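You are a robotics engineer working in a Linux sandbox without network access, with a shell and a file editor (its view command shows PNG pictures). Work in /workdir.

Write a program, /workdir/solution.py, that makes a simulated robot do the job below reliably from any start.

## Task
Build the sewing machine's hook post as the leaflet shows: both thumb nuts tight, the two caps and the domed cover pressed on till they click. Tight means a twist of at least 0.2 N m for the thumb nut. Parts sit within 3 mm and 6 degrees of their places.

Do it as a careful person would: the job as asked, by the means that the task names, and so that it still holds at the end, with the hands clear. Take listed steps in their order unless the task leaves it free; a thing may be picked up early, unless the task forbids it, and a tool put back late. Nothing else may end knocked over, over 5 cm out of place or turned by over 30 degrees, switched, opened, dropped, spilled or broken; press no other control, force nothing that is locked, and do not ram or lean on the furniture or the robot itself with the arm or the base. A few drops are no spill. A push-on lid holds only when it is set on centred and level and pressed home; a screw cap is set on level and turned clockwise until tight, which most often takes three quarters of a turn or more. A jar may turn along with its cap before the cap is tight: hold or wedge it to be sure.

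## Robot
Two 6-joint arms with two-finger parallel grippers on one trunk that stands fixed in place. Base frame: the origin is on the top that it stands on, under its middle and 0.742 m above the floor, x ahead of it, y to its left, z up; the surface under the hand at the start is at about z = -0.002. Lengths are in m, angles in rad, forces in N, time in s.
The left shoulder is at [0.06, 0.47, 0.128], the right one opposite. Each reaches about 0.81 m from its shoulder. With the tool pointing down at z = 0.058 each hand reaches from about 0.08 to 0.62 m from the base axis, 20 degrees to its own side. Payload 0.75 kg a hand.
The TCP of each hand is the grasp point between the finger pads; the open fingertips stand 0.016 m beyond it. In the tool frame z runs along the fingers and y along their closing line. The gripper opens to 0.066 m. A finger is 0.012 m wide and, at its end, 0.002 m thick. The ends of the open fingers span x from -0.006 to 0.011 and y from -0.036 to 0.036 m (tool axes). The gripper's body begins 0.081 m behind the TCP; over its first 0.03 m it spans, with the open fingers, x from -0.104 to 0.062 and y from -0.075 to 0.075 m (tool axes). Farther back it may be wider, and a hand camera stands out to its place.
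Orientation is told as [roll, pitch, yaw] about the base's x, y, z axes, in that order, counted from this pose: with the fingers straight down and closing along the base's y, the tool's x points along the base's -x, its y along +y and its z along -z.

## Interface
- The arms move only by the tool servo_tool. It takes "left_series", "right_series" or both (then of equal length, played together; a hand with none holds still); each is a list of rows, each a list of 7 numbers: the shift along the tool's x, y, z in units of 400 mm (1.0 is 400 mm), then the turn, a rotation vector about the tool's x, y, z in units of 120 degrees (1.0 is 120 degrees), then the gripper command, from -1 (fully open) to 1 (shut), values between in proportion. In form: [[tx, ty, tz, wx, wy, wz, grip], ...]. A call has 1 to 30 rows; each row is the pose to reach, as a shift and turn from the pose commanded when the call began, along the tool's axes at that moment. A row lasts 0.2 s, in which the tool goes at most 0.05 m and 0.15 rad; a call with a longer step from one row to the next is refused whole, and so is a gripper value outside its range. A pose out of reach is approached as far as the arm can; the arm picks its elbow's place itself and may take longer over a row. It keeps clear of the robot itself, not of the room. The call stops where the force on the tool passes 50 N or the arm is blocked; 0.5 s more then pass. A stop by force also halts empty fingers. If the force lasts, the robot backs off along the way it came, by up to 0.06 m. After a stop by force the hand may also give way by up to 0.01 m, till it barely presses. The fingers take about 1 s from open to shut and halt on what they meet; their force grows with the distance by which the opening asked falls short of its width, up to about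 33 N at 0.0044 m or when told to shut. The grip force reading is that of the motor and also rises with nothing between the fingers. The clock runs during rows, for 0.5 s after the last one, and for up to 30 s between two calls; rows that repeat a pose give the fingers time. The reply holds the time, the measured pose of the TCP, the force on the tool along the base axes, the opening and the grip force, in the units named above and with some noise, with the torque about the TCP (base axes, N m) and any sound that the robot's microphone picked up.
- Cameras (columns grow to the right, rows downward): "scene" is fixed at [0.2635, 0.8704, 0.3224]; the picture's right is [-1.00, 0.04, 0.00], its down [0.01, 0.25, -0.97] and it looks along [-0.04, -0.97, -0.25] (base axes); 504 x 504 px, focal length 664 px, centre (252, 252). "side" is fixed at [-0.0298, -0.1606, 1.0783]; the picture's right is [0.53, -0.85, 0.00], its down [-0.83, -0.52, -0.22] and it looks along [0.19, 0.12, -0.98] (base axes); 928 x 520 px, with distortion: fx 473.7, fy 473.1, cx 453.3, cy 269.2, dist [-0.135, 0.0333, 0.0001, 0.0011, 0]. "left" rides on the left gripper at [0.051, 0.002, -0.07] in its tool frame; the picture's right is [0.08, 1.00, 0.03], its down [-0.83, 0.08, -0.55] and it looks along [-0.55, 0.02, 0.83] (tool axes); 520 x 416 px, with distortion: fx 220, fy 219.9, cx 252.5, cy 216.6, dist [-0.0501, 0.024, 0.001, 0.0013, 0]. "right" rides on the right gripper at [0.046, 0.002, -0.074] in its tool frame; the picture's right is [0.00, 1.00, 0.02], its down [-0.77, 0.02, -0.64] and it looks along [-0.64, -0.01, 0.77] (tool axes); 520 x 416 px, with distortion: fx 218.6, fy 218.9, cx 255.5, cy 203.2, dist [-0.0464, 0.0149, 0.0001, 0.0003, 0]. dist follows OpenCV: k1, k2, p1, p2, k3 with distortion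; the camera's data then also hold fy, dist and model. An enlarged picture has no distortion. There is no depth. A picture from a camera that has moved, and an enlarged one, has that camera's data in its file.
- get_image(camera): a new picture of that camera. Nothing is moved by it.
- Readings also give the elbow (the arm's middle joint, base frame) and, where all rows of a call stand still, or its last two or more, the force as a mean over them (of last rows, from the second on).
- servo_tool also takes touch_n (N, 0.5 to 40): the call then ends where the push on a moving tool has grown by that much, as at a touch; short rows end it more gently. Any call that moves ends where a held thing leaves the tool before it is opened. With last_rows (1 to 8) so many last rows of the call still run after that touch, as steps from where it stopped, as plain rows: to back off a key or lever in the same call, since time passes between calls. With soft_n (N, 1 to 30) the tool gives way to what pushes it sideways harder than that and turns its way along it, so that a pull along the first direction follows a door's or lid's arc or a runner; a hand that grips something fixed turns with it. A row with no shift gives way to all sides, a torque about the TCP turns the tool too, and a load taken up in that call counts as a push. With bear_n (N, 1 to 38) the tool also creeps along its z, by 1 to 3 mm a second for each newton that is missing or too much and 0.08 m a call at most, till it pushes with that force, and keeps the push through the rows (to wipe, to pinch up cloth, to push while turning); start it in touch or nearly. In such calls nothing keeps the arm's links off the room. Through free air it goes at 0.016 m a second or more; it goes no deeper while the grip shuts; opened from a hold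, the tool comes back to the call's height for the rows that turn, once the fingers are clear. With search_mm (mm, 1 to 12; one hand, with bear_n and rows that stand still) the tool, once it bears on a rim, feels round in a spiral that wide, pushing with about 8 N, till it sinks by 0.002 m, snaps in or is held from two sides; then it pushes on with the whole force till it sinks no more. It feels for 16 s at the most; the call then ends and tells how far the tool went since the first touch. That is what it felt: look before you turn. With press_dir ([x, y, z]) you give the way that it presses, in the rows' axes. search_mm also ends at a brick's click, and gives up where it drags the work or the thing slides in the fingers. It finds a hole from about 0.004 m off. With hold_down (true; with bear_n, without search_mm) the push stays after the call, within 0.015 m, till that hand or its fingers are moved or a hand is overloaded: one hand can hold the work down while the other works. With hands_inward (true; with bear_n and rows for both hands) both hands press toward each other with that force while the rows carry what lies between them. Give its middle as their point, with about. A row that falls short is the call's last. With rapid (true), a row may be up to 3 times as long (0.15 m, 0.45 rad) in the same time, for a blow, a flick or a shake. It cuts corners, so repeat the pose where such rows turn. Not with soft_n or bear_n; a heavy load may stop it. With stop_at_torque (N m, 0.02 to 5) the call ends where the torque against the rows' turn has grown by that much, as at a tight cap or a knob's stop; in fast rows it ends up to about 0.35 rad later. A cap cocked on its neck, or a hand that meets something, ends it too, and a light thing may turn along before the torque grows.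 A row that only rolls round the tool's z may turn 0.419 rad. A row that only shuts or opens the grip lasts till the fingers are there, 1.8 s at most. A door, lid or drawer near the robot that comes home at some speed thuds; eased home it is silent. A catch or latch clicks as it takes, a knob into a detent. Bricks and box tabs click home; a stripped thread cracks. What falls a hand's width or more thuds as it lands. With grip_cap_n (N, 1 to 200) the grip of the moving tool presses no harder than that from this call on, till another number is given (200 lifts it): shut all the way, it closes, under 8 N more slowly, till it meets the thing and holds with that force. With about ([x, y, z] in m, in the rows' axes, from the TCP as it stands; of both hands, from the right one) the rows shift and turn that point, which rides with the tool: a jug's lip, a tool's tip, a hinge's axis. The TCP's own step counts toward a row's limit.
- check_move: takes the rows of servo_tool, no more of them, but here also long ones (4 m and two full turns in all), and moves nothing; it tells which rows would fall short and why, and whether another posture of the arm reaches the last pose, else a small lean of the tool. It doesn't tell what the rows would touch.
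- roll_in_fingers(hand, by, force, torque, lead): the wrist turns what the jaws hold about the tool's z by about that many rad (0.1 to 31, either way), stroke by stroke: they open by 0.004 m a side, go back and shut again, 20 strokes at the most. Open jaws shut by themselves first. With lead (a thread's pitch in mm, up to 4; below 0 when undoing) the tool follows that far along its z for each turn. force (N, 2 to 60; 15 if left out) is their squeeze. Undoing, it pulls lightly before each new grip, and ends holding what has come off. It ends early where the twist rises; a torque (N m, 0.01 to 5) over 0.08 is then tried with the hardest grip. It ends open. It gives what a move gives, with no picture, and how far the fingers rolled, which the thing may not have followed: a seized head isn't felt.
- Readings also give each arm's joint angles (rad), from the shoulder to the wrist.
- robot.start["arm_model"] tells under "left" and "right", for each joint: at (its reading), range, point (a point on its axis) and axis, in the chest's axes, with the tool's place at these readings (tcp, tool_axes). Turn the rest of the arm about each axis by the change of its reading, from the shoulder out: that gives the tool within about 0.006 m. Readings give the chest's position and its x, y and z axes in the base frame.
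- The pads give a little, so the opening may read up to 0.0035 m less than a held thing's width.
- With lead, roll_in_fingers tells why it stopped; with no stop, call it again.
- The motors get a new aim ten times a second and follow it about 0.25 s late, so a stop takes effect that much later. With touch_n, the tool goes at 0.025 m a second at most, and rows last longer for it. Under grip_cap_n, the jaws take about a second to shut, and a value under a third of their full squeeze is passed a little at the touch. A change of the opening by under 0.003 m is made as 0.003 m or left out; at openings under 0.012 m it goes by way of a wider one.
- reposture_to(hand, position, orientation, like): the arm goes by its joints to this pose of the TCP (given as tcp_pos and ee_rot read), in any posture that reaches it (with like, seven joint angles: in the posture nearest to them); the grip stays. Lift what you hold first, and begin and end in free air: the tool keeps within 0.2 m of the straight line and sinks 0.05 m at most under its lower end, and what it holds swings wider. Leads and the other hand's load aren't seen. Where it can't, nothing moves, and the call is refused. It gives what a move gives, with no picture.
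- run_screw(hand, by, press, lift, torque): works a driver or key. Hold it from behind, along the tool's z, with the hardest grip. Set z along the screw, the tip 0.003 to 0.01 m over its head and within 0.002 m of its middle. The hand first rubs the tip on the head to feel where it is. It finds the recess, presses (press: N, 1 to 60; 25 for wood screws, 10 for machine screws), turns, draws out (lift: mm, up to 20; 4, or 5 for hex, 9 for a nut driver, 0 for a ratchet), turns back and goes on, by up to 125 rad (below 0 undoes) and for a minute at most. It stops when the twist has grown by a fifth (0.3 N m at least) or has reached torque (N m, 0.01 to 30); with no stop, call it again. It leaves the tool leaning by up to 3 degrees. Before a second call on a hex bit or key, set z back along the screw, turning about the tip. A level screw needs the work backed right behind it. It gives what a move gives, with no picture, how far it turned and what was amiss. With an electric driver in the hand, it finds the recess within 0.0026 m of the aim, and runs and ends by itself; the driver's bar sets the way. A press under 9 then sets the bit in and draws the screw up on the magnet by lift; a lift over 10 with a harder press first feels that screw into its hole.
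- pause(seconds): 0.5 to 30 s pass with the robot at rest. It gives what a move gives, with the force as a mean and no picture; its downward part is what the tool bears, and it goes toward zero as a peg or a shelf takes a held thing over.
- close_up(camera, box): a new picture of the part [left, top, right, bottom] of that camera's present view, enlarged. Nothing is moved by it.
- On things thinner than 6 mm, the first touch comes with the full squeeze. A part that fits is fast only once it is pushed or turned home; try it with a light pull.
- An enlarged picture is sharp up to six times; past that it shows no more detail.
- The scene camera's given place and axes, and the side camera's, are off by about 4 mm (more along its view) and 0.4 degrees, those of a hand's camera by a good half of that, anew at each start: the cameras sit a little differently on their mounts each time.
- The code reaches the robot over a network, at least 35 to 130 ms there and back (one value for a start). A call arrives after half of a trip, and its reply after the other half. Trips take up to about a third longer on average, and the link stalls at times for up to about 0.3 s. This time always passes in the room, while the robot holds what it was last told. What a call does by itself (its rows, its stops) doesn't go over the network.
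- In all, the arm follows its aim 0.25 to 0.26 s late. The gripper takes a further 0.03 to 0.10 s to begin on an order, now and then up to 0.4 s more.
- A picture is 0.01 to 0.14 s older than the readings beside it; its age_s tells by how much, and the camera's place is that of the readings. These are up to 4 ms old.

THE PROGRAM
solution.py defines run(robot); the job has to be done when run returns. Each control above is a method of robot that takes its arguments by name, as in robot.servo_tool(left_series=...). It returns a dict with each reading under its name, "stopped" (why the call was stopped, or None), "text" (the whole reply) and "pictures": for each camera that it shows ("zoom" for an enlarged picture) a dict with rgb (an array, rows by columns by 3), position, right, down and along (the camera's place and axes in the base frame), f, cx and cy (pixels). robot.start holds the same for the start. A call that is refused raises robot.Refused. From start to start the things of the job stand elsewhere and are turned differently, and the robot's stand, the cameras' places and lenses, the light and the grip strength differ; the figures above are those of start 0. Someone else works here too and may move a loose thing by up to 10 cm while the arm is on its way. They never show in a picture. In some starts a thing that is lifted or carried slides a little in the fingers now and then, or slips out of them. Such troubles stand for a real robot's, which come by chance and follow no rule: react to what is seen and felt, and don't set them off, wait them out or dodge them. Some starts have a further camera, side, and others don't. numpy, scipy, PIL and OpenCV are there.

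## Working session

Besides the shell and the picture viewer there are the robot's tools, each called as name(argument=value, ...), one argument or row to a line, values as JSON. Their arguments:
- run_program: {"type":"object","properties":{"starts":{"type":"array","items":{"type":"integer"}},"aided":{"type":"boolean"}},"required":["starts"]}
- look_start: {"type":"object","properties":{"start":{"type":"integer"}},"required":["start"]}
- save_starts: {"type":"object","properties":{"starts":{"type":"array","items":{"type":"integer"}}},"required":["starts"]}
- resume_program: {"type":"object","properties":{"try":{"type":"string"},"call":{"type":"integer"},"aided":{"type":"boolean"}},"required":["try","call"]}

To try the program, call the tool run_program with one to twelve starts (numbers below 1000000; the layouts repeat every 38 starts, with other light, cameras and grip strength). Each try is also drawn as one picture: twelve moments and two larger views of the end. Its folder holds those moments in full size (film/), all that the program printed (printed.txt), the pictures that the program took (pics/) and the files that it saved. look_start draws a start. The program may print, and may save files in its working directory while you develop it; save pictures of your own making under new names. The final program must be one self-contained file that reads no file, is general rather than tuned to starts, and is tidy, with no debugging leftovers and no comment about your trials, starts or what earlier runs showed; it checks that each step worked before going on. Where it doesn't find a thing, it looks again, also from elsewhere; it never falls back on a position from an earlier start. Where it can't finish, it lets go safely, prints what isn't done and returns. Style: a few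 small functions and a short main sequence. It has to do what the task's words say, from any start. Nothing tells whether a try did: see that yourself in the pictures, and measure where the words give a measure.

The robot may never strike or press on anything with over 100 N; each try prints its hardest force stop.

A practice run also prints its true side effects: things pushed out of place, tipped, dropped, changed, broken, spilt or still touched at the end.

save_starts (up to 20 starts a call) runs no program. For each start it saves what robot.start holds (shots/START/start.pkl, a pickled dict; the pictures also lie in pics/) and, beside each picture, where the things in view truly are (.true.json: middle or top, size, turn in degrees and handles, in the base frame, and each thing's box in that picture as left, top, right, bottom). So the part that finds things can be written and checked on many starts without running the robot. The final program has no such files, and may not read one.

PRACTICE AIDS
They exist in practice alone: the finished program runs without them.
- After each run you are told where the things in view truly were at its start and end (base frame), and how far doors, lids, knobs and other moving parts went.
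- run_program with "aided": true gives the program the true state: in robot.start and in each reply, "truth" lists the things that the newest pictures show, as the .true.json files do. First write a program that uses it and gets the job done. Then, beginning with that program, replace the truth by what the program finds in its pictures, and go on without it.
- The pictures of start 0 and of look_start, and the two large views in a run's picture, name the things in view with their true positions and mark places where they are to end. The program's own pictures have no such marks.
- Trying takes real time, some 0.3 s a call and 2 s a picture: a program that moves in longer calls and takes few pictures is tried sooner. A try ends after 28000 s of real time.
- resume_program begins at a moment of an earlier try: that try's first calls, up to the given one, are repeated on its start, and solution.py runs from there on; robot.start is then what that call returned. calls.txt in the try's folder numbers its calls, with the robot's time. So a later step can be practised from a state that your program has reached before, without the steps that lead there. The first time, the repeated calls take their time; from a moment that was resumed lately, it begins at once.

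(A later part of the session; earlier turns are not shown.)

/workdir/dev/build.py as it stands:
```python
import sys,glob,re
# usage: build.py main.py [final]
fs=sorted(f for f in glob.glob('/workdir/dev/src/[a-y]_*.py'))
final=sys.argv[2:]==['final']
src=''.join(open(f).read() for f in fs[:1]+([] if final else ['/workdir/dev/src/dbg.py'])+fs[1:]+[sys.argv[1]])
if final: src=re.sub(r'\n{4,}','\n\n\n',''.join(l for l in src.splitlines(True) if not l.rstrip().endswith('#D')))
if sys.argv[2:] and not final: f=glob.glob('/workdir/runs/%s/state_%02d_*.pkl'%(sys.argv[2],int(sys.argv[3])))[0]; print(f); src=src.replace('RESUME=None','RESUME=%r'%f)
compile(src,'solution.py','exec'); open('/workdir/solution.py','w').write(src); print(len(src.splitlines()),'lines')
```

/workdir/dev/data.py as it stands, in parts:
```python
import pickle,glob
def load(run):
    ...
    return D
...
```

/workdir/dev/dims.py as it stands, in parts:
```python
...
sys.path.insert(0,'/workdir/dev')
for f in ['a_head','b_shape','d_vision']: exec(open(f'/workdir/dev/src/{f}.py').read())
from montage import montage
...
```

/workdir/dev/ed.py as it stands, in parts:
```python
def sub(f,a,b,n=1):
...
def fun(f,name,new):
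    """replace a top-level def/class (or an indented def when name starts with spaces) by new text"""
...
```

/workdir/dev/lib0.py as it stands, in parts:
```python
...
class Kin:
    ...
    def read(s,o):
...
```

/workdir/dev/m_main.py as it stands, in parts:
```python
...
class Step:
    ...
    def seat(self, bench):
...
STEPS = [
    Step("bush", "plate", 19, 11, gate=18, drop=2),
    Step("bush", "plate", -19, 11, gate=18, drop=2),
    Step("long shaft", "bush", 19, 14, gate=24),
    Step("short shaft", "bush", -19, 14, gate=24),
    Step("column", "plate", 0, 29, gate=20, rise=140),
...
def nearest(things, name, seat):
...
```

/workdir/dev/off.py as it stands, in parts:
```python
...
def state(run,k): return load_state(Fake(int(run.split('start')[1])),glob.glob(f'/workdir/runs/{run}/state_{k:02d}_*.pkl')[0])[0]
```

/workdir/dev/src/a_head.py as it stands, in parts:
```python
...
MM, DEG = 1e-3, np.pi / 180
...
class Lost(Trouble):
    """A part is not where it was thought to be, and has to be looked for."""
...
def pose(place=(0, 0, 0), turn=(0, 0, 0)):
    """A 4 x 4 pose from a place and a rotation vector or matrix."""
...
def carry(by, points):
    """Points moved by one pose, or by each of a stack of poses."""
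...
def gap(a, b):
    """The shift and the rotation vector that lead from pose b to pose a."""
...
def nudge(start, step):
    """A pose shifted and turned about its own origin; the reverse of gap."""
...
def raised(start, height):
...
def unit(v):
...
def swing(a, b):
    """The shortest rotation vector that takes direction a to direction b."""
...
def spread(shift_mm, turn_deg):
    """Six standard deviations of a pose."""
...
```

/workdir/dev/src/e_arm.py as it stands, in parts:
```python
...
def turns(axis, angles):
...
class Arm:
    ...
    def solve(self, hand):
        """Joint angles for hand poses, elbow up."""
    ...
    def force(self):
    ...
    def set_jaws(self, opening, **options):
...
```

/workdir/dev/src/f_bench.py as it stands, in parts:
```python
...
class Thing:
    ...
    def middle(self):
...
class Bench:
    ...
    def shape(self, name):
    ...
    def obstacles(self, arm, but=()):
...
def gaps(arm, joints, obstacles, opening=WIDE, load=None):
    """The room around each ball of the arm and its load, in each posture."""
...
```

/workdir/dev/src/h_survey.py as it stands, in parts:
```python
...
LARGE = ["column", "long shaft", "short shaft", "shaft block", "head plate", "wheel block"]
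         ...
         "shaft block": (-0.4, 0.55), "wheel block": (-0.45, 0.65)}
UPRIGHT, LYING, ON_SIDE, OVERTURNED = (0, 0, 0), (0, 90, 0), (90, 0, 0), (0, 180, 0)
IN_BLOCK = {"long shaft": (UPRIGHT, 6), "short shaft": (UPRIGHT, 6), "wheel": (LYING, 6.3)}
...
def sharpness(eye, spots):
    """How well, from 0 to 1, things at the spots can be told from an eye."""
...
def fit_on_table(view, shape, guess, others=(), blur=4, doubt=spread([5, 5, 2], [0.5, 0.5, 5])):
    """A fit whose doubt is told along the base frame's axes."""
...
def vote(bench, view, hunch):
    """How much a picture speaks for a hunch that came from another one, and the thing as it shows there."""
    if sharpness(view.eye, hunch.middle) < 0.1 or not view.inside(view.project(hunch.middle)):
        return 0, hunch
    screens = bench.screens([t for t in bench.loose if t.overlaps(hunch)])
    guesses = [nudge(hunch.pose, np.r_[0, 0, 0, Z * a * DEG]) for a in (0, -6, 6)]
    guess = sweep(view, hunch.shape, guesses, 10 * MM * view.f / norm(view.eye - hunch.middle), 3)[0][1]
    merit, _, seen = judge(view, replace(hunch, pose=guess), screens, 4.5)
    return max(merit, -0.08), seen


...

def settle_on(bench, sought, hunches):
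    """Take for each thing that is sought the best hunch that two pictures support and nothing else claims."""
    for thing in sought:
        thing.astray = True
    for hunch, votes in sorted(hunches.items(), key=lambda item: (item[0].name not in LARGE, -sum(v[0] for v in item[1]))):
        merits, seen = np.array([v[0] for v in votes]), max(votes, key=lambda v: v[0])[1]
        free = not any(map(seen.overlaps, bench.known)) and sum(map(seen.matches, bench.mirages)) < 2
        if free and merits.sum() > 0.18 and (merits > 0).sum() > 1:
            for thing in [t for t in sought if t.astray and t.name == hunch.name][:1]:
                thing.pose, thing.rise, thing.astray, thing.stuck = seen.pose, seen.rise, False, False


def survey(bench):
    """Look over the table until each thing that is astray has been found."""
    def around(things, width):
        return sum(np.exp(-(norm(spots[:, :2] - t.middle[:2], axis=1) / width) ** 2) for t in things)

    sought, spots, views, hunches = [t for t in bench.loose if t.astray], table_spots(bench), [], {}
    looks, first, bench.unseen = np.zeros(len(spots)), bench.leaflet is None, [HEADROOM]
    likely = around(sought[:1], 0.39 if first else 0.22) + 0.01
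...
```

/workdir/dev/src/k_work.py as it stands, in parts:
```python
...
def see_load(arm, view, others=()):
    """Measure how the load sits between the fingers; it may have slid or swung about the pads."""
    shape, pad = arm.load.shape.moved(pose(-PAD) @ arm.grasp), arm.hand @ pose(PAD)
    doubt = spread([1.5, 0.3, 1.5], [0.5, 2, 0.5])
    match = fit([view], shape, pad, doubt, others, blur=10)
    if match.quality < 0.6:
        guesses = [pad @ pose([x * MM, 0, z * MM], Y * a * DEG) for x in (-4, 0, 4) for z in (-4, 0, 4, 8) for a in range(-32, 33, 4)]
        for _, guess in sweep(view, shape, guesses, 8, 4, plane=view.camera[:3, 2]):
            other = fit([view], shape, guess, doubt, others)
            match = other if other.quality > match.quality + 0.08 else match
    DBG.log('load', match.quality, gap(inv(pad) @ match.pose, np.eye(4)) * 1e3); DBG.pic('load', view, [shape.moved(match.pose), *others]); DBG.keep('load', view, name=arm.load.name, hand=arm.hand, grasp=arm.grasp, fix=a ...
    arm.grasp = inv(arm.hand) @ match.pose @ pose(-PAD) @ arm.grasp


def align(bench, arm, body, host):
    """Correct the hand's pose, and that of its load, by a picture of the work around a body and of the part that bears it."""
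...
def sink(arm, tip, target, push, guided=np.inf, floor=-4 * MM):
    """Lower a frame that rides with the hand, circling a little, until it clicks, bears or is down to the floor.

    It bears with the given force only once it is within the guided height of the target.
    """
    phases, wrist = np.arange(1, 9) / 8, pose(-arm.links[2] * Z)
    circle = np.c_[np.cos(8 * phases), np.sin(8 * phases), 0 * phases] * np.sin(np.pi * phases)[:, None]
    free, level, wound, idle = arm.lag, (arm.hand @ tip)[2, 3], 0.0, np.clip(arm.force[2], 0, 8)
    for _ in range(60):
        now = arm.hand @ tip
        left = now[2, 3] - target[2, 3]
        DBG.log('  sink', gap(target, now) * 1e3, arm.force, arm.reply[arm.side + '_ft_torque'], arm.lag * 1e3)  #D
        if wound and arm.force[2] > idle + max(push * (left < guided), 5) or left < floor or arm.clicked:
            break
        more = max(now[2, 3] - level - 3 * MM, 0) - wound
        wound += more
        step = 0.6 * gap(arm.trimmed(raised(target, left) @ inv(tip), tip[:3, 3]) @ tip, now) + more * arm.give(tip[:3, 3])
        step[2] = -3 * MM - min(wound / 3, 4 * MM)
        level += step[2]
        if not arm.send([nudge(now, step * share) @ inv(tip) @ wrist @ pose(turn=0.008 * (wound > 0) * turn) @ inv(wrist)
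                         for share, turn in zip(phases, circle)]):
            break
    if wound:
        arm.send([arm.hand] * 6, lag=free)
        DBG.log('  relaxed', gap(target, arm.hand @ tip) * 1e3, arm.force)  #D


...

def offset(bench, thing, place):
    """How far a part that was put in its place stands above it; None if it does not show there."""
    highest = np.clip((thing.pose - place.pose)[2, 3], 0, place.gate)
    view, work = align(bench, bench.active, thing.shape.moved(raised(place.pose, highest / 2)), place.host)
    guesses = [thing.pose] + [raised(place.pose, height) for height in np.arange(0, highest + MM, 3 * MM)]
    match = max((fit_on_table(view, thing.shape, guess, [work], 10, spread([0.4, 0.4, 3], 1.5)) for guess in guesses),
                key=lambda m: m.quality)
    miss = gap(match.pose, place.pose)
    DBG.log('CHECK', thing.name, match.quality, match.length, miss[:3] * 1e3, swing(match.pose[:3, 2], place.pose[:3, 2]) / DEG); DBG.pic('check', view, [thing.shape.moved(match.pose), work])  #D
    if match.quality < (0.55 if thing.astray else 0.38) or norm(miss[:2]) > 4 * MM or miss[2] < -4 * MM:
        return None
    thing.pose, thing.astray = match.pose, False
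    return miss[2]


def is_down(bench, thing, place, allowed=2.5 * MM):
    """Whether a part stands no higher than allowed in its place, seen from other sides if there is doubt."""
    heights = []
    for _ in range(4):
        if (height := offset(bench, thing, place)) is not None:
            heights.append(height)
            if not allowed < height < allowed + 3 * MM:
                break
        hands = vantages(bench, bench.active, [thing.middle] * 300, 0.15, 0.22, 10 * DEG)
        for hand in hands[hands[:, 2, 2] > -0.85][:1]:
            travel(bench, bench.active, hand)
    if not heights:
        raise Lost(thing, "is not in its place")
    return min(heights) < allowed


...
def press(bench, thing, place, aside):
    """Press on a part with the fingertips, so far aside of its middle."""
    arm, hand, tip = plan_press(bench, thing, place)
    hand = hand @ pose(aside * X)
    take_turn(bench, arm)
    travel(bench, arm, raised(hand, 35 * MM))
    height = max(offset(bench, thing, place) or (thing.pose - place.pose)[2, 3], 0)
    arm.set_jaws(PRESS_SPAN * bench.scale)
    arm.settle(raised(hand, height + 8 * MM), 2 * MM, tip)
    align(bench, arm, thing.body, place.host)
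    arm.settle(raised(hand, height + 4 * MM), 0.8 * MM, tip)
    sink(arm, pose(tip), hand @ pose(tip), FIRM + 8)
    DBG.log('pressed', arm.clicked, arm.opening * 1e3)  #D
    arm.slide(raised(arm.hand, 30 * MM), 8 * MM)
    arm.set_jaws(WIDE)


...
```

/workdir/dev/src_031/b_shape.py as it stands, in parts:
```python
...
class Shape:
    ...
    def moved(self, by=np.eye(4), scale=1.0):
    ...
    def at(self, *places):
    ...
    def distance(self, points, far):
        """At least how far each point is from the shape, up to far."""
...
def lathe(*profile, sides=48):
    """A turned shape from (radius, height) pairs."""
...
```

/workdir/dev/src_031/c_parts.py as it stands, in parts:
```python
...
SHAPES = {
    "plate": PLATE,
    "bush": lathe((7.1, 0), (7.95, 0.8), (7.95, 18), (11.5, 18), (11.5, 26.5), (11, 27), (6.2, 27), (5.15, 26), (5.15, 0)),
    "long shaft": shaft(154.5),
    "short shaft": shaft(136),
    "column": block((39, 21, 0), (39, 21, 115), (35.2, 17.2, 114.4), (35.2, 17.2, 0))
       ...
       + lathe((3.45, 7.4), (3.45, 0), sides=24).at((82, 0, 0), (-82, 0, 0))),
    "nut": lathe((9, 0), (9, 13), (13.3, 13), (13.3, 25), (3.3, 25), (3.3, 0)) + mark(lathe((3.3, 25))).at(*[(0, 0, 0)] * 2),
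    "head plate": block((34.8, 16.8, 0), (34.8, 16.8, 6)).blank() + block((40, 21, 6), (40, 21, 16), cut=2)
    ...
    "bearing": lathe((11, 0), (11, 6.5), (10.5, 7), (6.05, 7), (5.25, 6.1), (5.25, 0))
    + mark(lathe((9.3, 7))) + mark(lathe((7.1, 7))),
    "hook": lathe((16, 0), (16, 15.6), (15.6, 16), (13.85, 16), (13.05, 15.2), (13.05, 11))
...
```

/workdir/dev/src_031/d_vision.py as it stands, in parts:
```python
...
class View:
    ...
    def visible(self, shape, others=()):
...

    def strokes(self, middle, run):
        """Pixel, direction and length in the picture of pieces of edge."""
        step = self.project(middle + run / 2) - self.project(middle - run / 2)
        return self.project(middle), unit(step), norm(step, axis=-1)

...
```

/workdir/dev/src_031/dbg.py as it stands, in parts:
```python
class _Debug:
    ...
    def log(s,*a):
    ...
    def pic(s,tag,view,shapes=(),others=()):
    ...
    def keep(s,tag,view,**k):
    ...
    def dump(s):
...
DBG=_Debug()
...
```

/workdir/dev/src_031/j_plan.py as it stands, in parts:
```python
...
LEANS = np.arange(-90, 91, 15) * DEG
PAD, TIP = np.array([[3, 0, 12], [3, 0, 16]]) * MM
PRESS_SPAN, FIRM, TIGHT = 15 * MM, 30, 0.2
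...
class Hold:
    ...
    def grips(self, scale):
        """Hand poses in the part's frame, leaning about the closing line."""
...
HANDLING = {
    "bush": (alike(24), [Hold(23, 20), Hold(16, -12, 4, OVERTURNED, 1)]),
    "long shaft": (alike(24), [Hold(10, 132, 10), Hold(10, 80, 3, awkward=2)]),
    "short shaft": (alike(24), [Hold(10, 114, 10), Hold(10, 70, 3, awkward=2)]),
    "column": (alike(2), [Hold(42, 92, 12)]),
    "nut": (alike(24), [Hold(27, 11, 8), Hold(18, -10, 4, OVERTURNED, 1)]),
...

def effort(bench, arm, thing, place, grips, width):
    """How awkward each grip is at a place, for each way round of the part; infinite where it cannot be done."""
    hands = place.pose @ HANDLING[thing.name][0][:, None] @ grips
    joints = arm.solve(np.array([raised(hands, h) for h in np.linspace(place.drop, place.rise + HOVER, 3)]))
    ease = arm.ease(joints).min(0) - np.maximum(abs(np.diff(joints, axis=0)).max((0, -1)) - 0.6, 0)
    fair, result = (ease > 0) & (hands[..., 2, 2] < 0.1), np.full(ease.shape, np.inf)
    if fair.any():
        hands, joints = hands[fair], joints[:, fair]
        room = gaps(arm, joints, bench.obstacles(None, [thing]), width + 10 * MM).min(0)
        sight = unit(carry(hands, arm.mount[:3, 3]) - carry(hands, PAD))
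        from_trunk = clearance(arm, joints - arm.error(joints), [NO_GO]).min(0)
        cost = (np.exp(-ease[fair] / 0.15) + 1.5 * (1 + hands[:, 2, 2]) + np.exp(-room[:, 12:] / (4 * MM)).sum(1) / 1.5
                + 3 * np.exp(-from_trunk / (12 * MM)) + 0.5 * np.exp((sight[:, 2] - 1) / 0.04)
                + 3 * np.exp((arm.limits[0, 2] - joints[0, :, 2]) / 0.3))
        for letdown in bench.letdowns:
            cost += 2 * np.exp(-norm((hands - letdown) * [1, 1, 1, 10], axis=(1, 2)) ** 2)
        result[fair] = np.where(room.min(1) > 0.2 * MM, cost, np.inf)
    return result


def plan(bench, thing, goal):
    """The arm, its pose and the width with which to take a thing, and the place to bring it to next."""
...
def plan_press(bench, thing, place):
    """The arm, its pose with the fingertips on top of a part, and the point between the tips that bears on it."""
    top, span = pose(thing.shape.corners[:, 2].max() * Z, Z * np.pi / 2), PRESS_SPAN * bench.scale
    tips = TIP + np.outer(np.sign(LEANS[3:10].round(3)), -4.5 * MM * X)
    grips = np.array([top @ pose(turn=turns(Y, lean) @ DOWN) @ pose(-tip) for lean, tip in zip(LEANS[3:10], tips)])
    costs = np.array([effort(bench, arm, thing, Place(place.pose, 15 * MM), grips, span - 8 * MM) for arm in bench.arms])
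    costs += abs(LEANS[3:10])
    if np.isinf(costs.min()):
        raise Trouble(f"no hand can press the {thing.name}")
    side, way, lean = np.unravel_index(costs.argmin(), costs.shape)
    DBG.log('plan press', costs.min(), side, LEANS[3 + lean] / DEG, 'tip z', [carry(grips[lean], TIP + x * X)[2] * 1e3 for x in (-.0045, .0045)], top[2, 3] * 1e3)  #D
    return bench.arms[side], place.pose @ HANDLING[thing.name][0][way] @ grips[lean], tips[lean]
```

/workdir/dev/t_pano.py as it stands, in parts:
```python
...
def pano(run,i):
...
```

View /tmp/m.png

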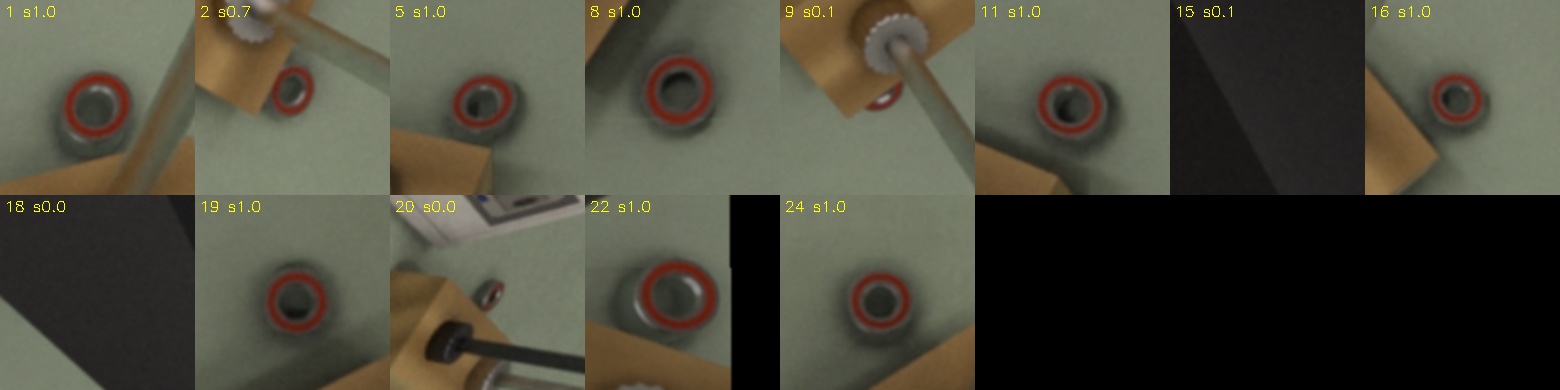

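```bash
cd /workdir && cat > dev/t_merit.py <<'E'
exec(open('dev/off.py').read()); exec(open('dev/t_pano.py').read())
import os,re
from multiprocessing import Pool
def work(run):
    out=[]; n=0
    for l in open(f'runs/{run}/log.txt'):
        if ' STEP ' in l: break
        n+=' pano ' in l
    if not n or not os.path.exists(f'runs/{run}/pano1.pkl'): return out
    B,_,D=pano(run,n)
    if run=='033_start31': B.loose+= [Thing('bearing',B.shape('bearing'),p) for nm,p,_ in D['hunches'] if nm=='bearing'][:1]
    for i in range(1,min(n,12)+1):
        _,v,d=pano(run,i)
        for t in B.loose:
            m,s=vote(B,v,t)
            if m: out.append((run,i,t.name,m,s.q,*s.tint,float(sharpness(v.eye,t.middle)),norm(v.eye-t.middle)))
    return out
if __name__=='__main__':
    R=sum(Pool(2).map(work,sorted(d[5:] for d in glob.glob('runs/03[1-9]_*'))),[]); pickle.dump(R,open('/tmp/merit.pkl','wb'))
    for n in SHAPES:
        A=np.array([r[3:] for r in R if r[2]==n])
        if len(A): print('%-12s %3d merit'%(n,len(A)),np.percentile(A[:,0],[2,10,50]),'q',np.percentile(A[:,1],[2,10,50]),'light',np.percentile(A[:,2],[1,50,99]),'red',np.percentile(A[:,3],[1,50,99]))
    print(np.array([r[3:] for r in R if r[2]=='bearing' and r[0]=='033_start31']))
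E
time python3 dev/t_merit.py; for r in runs/03[123]_*; do awk '/ STEP /{exit} / pano /{n++} END{printf "%d ",n}' $r/log.txt; done
```

```text
bush         209 merit [-0.03  0.16  0.21] q [0.64 0.66 0.71] light [-1.04 -0.65  0.15] red [0.22 0.92 1.32]
long shaft    79 merit [0.1  0.12 0.23] q [0.6  0.62 0.73] light [-0.62 -0.36 -0.12] red [0.01 0.1  0.28]
short shaft   79 merit [0.12 0.17 0.27] q [0.62 0.67 0.77] light [-1.42 -1.17 -0.77] red [-0.15  0.04  0.21]
column        93 merit [0.14 0.17 0.25] q [0.64 0.67 0.75] light [-0.46 -0.24  0.06] red [-0.    0.05  0.12]
nut          210 merit [0.13 0.18 0.23] q [0.63 0.68 0.73] light [-1.88 -1.37 -0.81] red [-0.11 -0.05  0.01]
head plate    97 merit [0.1  0.14 0.22] q [0.6  0.64 0.72] light [-0.77 -0.43  0.19] red [-0.39 -0.31 -0.21]
bearing      116 merit [-0.03  0.01  0.14] q [0.47 0.51 0.64] light [-0.76 -0.43  0.09] red [0.13 0.49 0.72]
hook         111 merit [-0.03  0.07  0.15] q [0.47 0.57 0.65] light [-0.59 -0.26  0.22] red [-0.07  0.02  0.08]
bobbin       107 merit [0.1  0.15 0.22] q [0.6  0.65 0.72] light [-0.66 -0.07  0.47] red [-0.11  0.03  0.1 ]
bobbin cap   117 merit [-0.08  0.01  0.19] q [0.46 0.67 0.85] light [-1.36 -1.06 -0.65] red [-0.08 -0.04  0.02]
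wheel        120 merit [-0.08  0.07  0.16] q [0.42 0.58 0.67] light [-1.31 -0.9  -0.32] red [0.65 1.05 1.89]
needle cap   103 merit [0.06 0.15 0.24] q [0.56 0.65 0.74] light [-0.59 -0.15  0.44] red [-0.12  0.03  0.09]
dome         103 merit [-0.08 -0.03  0.15] q [0.35 0.47 0.65] light [-0.5  -0.18  0.04] red [-0.03  0.02  0.06]
shaft block  106 merit [0.2  0.24 0.34] q [0.7  0.74 0.84] light [-0.51 -0.29 -0.06] red [0.3  0.49 0.72]
wheel block  117 merit [0.15 0.24 0.35] q [0.65 0.74 0.85] light [-0.58 -0.38 -0.18] red [0.38 0.6  0.82]
[[-0.01  0.49 -0.56  0.45  1.    0.45]
 [ 0.07  0.57 -0.59  0.49  0.7   0.51]
 [-0.    0.5  -0.58  0.43  1.    0.44]
 [ 0.01  0.51 -0.62  0.54  1.    0.36]
 [ 0.02  0.52 -0.57  0.49  1.    0.43]]
8 6 7 10 6 12 8 11 6 13 6 7 6 6 9 7 12 7 10 11 9 6 9 8 8 7 7 6 24 8 
real	0m40.579s
user	1m18.064s
sys	0m0.904s
```

```bash
cd /workdir && python3 - <<'E'
import pickle,numpy as np
R=pickle.load(open('/tmp/merit.pkl','rb')); D={}
for r in R: D.setdefault((r[0],r[2]),[]).append(round(float(r[3]),2))
for k,v in sorted(D.items(),key=lambda kv:np.mean(kv[1]))[:10]: print(k,v)
exec(open('dev/ed.py').read())
sub('c_parts','''    + mark(lathe((9.3, 7))) + mark(lathe((7.1, 7))),''','''    + mark(lathe((9.3, 7)) + lathe((7.1, 7)), weight=2),''')
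sub('c_parts','''mark(lathe((3.3, 25))).at(*[(0, 0, 0)] * 2)''','''mark(lathe((3.3, 25)), weight=2)''')
fun('b_shape','mark','''
def mark(flat, weight=1):
    """A painted outline on an upward face."""
    flat.edges[:, 2:] = 0.8 * Z
    return flat.at(*[(0, 0, 0)] * weight)
''')
fun('h_survey','settle_on','''
def settle_on(bench, sought, hunches):
    """Take for each thing that is sought the best hunch that two pictures support and nothing else claims.

    The longer the search has lasted, the more a picture counts that is merely not against a hunch.
    """
    def merits(hunch):
        plain = np.array([merit for merit, _ in hunches[hunch]])
        return plain + 0.01 * max(len(plain) - 9, 0) * (plain != 0) * (plain > VETO)

    for thing in sought:
        thing.astray = True
    for hunch in sorted(hunches, key=lambda hunch: (hunch.name not in LARGE, -merits(hunch).sum())):
        seen = hunches[hunch][merits(hunch).argmax()][1]
        free = not any(map(seen.overlaps, bench.known)) and sum(map(seen.matches, bench.mirages)) < 2
        if free and merits(hunch).sum() > 0.18 and (merits(hunch) > 0).sum() > 1:
            for thing in [t for t in sought if t.astray and t.name == hunch.name][:1]:
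                thing.pose, thing.rise, thing.astray, thing.stuck = seen.pose, seen.rise, False, False
''')
sub('h_survey','return max(merit, -0.08), seen','return max(merit, VETO), seen')
sub('h_survey','''UPRIGHT, LYING, ON_SIDE, OVERTURNED =''','''VETO = -0.08
UPRIGHT, LYING, ON_SIDE, OVERTURNED =''')
E
python3 dev/t_merit.py | grep -A7 -E "^bearing|wheel block" | grep -E "bearing|^ ?\["
```

```text
('033_start31', 'bearing') [-0.01, 0.07, -0.0, 0.01, 0.02]
('033_start23', 'bobbin cap') [-0.08, 0.24, -0.08]
('031_start8', 'bearing') [0.05, -0.03, 0.07, -0.02, 0.09]
('031_start4', 'bearing') [-0.01, 0.07, -0.04, 0.09, 0.08, 0.03]
('032_start2', 'dome') [-0.08, 0.03, 0.21, -0.08, 0.14]
('032_start6', 'dome') [-0.07, -0.08, 0.0, 0.18, 0.23]
('032_start14', 'hook') [0.11, 0.08, 0.06, 0.03, -0.08, 0.18]
('032_start4', 'dome') [0.01, 0.18, -0.08, 0.08, 0.13]
('031_start0', 'dome') [0.12, 0.07, 0.16, -0.08]
('031_start0', 'hook') [0.11, -0.03, 0.06, 0.13]
bearing      117 merit [0.03 0.07 0.15] q [0.53 0.57 0.65] light [-0.77 -0.43  0.1 ] red [0.14 0.5  0.73]
[[ 0.04  0.54 -0.56  0.47  1.    0.45]
 [ 0.1   0.6  -0.6   0.5   0.7   0.51]
 [ 0.07  0.57 -0.59  0.47  1.    0.44]
 [ 0.09  0.59 -0.63  0.55  1.    0.36]
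 [ 0.12  0.62 -0.57  0.5   1.    0.43]]
```

```bash
cd /workdir && python3 - <<'E'
import re,glob,numpy as np
num=lambda s:[float(x) for x in re.findall(r'-?\d+\.?\d*(?:e[-+]\d+)?',s)]
Q={}
for d in sorted(glob.glob('runs/03[0-3]_*')):
    k=-1
    for l in open(d+'/log.txt'):
        m=re.match(r'\[(\d+) \S+ \S+\] +(\S+)(.*)',l)
        if not m: continue
        c,tag,r=m.groups()
        if tag=='STEP': k=int(r)
        if tag=='gripped': first=1
        if tag=='load':
            v=num(r); Q.setdefault(k,[]).append(v[0])
            if (v[0]<.45 or abs(v[5])>90 or max(map(abs,v[1:4]))>3.5) and d!='runs/033_start28': print(d[5:],k,c,'first'*first,v[0],v[1],v[3],v[5])
            first=0
for k in Q: print(k,len(Q[k]),np.percentile(Q[k],[0,3,50]).round(2),end='; ')
E
```

```text
030_start13 3 566  0.0 0.0 -0.0 -0.0
030_start15 0 175  0.8241 0.11 -0.17 -95.81
030_start15 13 1263  0.571 -1.14 -0.76 96.9
031_start10 14 1190  0.3443 3.63 -1.04 -86.17
031_start12 9 800 first 0.8238 0.67 3.99 0.72
031_start13 3 338  0.0 0.0 0.0 -0.0
031_start4 4 398  0.7876 1.1 4.06 -2.35
031_start8 3 345  0.7673 0.7 0.75 278.82
031_start8 5 473  0.414 -0.34 0.68 10.87
031_start8 8 853  0.8671 0.23 -6.54 2.05
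031_start8 9 892 first 0.839 -0.53 -0.13 -93.14
032_start1 2 264  0.698 1.53 10.25 -11.36
032_start1 7 854  0.7608 1.6 3.78 57.16
032_start1 13 1135  0.8384 6.11 7.71 49.24
032_start14 13 1259  0.7969 -0.13 8.04 514.37
032_start16 9 1051  0.7788 2.11 6.71 23.49
032_start16 13 1268  0.7528 1.86 8.36 556.04
032_start2 14 1175  0.6763 5.49 -2.7 7.94
032_start3 6 707  0.4371 -0.81 -0.42 -14.81
032_start3 12 1320 first 0.8848 -5.5 9.13 -559.28
032_start5 3 308  0.0 0.0 -0.0 0.0
032_start6 12 1066 first 0.9027 -3.4 7.92 -418.12
032_start6 13 1133  0.4507 -4.15 0.11 354.44
032_start6 14 1194  0.6159 4.09 -1.88 11.18
033_start22 6 621  0.4366 -0.39 0.79 -2.58
033_start22 6 626  0.4444 -0.16 0.08 6.96
033_start22 6 641  0.4269 -0.31 0.7 -8.89
033_start26 11 931  0.8622 0.4 -0.26 -98.27
0 156 [0.68 0.74 0.82]; 1 154 [0.7  0.73 0.82]; 2 180 [0.5  0.59 0.71]; 3 156 [0.   0.55 0.71]; 4 146 [0.63 0.65 0.75]; 5 195 [0.41 0.51 0.63]; 6 143 [0.43 0.47 0.59]; 7 164 [0.63 0.67 0.74]; 8 136 [0.73 0.75 0.84]; 9 248 [0.63 0.71 0.79]; 10 132 [0.67 0.71 0.82]; 11 124 [0.61 0.76 0.86]; 12 128 [0.61 0.64 0.77]; 13 124 [0.45 0.75 0.85]; 14 124 [0.34 0.64 0.74]; 
```

```bash
cd /workdir && python3 - <<'E'
exec(open('dev/ed.py').read())
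sub('k_work','''    """Measure how the load sits between the fingers; it may have slid or swung about the pads."""
    shape, pad = arm.load.shape.moved(pose(-PAD) @ arm.grasp), arm.hand @ pose(PAD)
''','''    """Measure how the load sits between the fingers, unless it is hidden; it may have slid or swung about the pads."""
    shape, pad = arm.load.shape.moved(pose(-PAD) @ arm.grasp), arm.hand @ pose(PAD)
    if view.misses(shape.moved(pad), others):
        DBG.log('pick', 'HIDDEN')  #D
        return
''')
sub('k_work','match = other if other.quality > match.quality + 0.08 else match','match = other if other.quality > max(match.quality + 0.08, 0.5) else match')
sub('d_vision','''    def strokes(self''','''    def misses(self, shape, others):
        """Whether the others hide nearly all that would show of a shape."""
        return self.visible(shape, others).sum() < 0.25 * self.visible(shape).sum()

    def strokes(self''')
fun('k_work','offset','''
def offset(bench, thing, place):
    """How far a part that was put in its place stands above it; None if it does not show there."""
    highest = np.clip((thing.pose - place.pose)[2, 3], 0, place.gate)
    view, work = align(bench, bench.active, thing.shape.moved(raised(place.pose, highest / 2)), place.host)
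    guesses = [thing.pose] + [raised(place.pose, height) for height in np.arange(0, highest + MM, 3 * MM)]
    if thing.name == "bearing":
        guesses += [nudge(guess, np.r_[0, 0, 0, cock]) for guess in guesses[2:] for cock in turns(Z, np.arange(6)) @ X * 16 * DEG]
    match = max((fit_on_table(view, thing.shape, guess, [work], 10, spread([0.4, 0.4, 3], 1.5)) for guess in guesses),
                key=lambda m: m.quality)
    miss, least = gap(match.pose, place.pose), 0.38 if thing.name == "nut" else 0.55
    DBG.log('CHECK', thing.name, match.quality, match.length, miss[:3] * 1e3, swing(match.pose[:3, 2], place.pose[:3, 2]) / DEG, view.visible(thing.shape.moved(match.pose), [work]).sum() / (1 + view.visible(thing.shape.moved(match.pose)).sum())); DBG.pic('check', view, [thing.shape.moved(match.pose), work]); DBG.keep('check', view, name=thing.name, pose=thing.pose, place=place.pose)  #D
    if match.quality < least or norm(miss[:2]) > 4 * MM or miss[2] < -3 * MM or view.misses(thing.shape.moved(match.pose), [work]):
        return None
    thing.pose, thing.astray = match.pose, False
    return miss[2]
''')
sub('k_work','''    if not heights:
        raise Lost(thing, "is not in its place")
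    return min(heights) < allowed''','''    if not (heights or thing.stuck):
        raise Lost(thing, "is not in its place")
    return min(heights, default=allowed) < allowed''')
sub('k_work','''    """Press on a part with the fingertips, so far aside of its middle."""
    arm, hand, tip = plan_press(bench, thing, place)
    hand = hand @ pose(aside * X)
''','''    """Press on a part with the fingertips, so far aside of its middle, and toward its high side if it is cocked."""
    arm, hand, tip = plan_press(bench, thing, place)
''')
sub('k_work','''    arm.set_jaws(PRESS_SPAN * bench.scale)
''','''    across = np.cross(Z, hand[:3, 1])
    hand = pose(across * np.clip(aside - 15 * MM * across @ thing.pose[:3, 2], -3.5 * MM, 3.5 * MM)) @ hand
    arm.set_jaws(PRESS_SPAN * bench.scale)
''')
sub('k_work','hand @ pose(tip), FIRM + 8)','hand @ pose(tip), FIRM + 12)')
sub('k_work','''        step[2] = -3 * MM - min(wound / 3, 4 * MM)
''','''        if arm.force[2] > 20:
            step[:2] += 0.1 * MM * (arm.force - np.clip(arm.force, -6, 6))[:2]
        step[2] = -3 * MM - min(wound / 3, 4 * MM)
''')
sub('j_plan','-4.5 * MM * X)','-6 * MM * X)')
sub('j_plan','costs += abs(LEANS[3:10])','costs += 2.5 * abs(LEANS[3:10])')
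sub('j_plan','''        room = gaps(arm, joints, bench.obstacles(None, [thing]), width + 10 * MM).min(0)
        sight = unit(carry(hands, arm.mount[:3, 3]) - carry(hands, PAD))
''','''        obstacles, eyes, pads = bench.obstacles(None, [thing]), carry(hands, arm.mount[:3, 3]), carry(hands, PAD)
        room, sight = gaps(arm, joints, obstacles, width + 10 * MM).min(0), unit(eyes - pads)
''')
sub('j_plan','''        for letdown in bench.letdowns:''','''        for target in pads, replace(thing, pose=place.pose).middle:
            cost += 0.8 * is_blocked(eyes, target, obstacles)
        for letdown in bench.letdowns:''')
sub('j_plan','''def effort(''','''def is_blocked(eyes, targets, obstacles):
    """Whether something stands in each line of sight, other than right at its target."""
    line = np.linspace(eyes, targets, 16)[:11]
    return np.min([shape.distance(line.reshape(-1, 3), 0.01).reshape(11, -1) for shape in obstacles], (0, 1)) < 3 * MM


def effort(''')
sub('j_plan',", 'tip z', [carry(grips[lean], TIP + x * X)[2] * 1e3 for x in (-.0045, .0045)], top[2, 3] * 1e3)",")")
E
cat > /tmp/t1.py <<'E'
exec(open('dev/off.py').read()); exec(open('dev/m_main.py').read())
import time
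for run in '033_start28 030_start13 031_start13 031_start8 032_start5'.split():
    b=state(run,3); st=STEPS[3]; th=nearest(b.loose,st.name,st.seat(b)); pl=st.place(b); t=time.time()
    arm,grip,w,place=plan(b,th,pl); g=inv(th.pose)@grip
    e=effort(b,arm,th,pl,g[None],w)[:,0]; H=pl.pose@HANDLING[th.name][0][e.argmin()]@g
    print(e.round(1),'cam dir in plate',(inv(b.origin)@H)[:2,0],time.time()-t)
for run in '033_start28 033_start22 033_start25 033_start29 033_start33 032_start16'.split():
    b=state(run,8); st=STEPS[8]; th=nearest(b.loose,st.name,st.seat(b)); a,h,_=plan_press(b,th,st.place(b)); print(a.solve(h))
E
python3 /tmp/t1.py
```

```text
[268 0s 1r] plan short shaft 2.036 via 0 right 2 lean -30
[inf inf inf inf inf inf inf inf inf inf inf inf inf inf 1.7 3.2 2.8 inf inf inf inf inf inf inf] cam dir in plate [ 0.84 -0.22] 0.6793251037597656
[521 0s 2r] plan short shaft 2.24 via 0 right 2 lean 45
[inf inf 3.  2.1 inf inf inf inf 1.4 inf inf inf inf inf inf inf inf inf inf inf inf inf inf inf] cam dir in plate [-0.71  0.  ] 0.628737211227417
[295 0s 2r] plan short shaft 2.233 via 0 right 2 lean 45
[inf inf 2.9 2.  inf inf inf inf 1.4 inf inf inf inf inf inf inf inf inf inf inf inf inf inf inf] cam dir in plate [-0.71  0.  ] 0.6399345397949219
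[329 0s 3r] plan short shaft 0.6307 via 0 right 2 lean -15
[2.2 1.5 1.2 1.  0.8 0.8 1.  1.1 1.3 inf 1.3 0.7 0.4 2.  0.5 0.8 1.4 inf 1.6 1.5 1.6 1.7 1.8 inf] cam dir in plate [ 0.93 -0.25] 0.6829371452331543
[265 0s 3r] plan short shaft 2.553 via 0 right 2 lean 45
[inf inf inf inf inf inf inf inf inf inf inf inf inf inf 1.8 inf inf inf inf inf inf inf inf inf] cam dir in plate [-0.71  0.  ] 0.5121066570281982
[1166 0s 4r] plan press 1.896 0 -15
[-0.96 -0.86  0.86  0.01  1.31 -0.05]
[859 0s 4r] plan press 1.055 0 0
[-0.9  -0.95  0.93  0.    1.59 -2.47]
[843 0s 4r] plan press 1.09 1 0
[ 0.94 -0.91  0.91  0.    1.57  2.32]
[806 0s 4r] plan press 1.434 0 -15
[-1.1  -1.    1.09  0.03  1.21 -0.11]
[832 0s 4r] plan press 2.078 0 -15
[-0.98 -0.83  0.82  0.01  1.32 -0.05]
[975 0s 4r] plan press 1.457 1 -15
[ 0.92 -1.01  1.08 -0.02  1.24  0.09]
```

```bash
cd /workdir
python3 dev/build.py dev/m_main.py && python3 -c "import ast;ast.parse(open('solution.py').read())" && df -h /workdir | tail -1
```

```text
1806 lines
/dev/vda        252G  9.9G   72G  13% /
```

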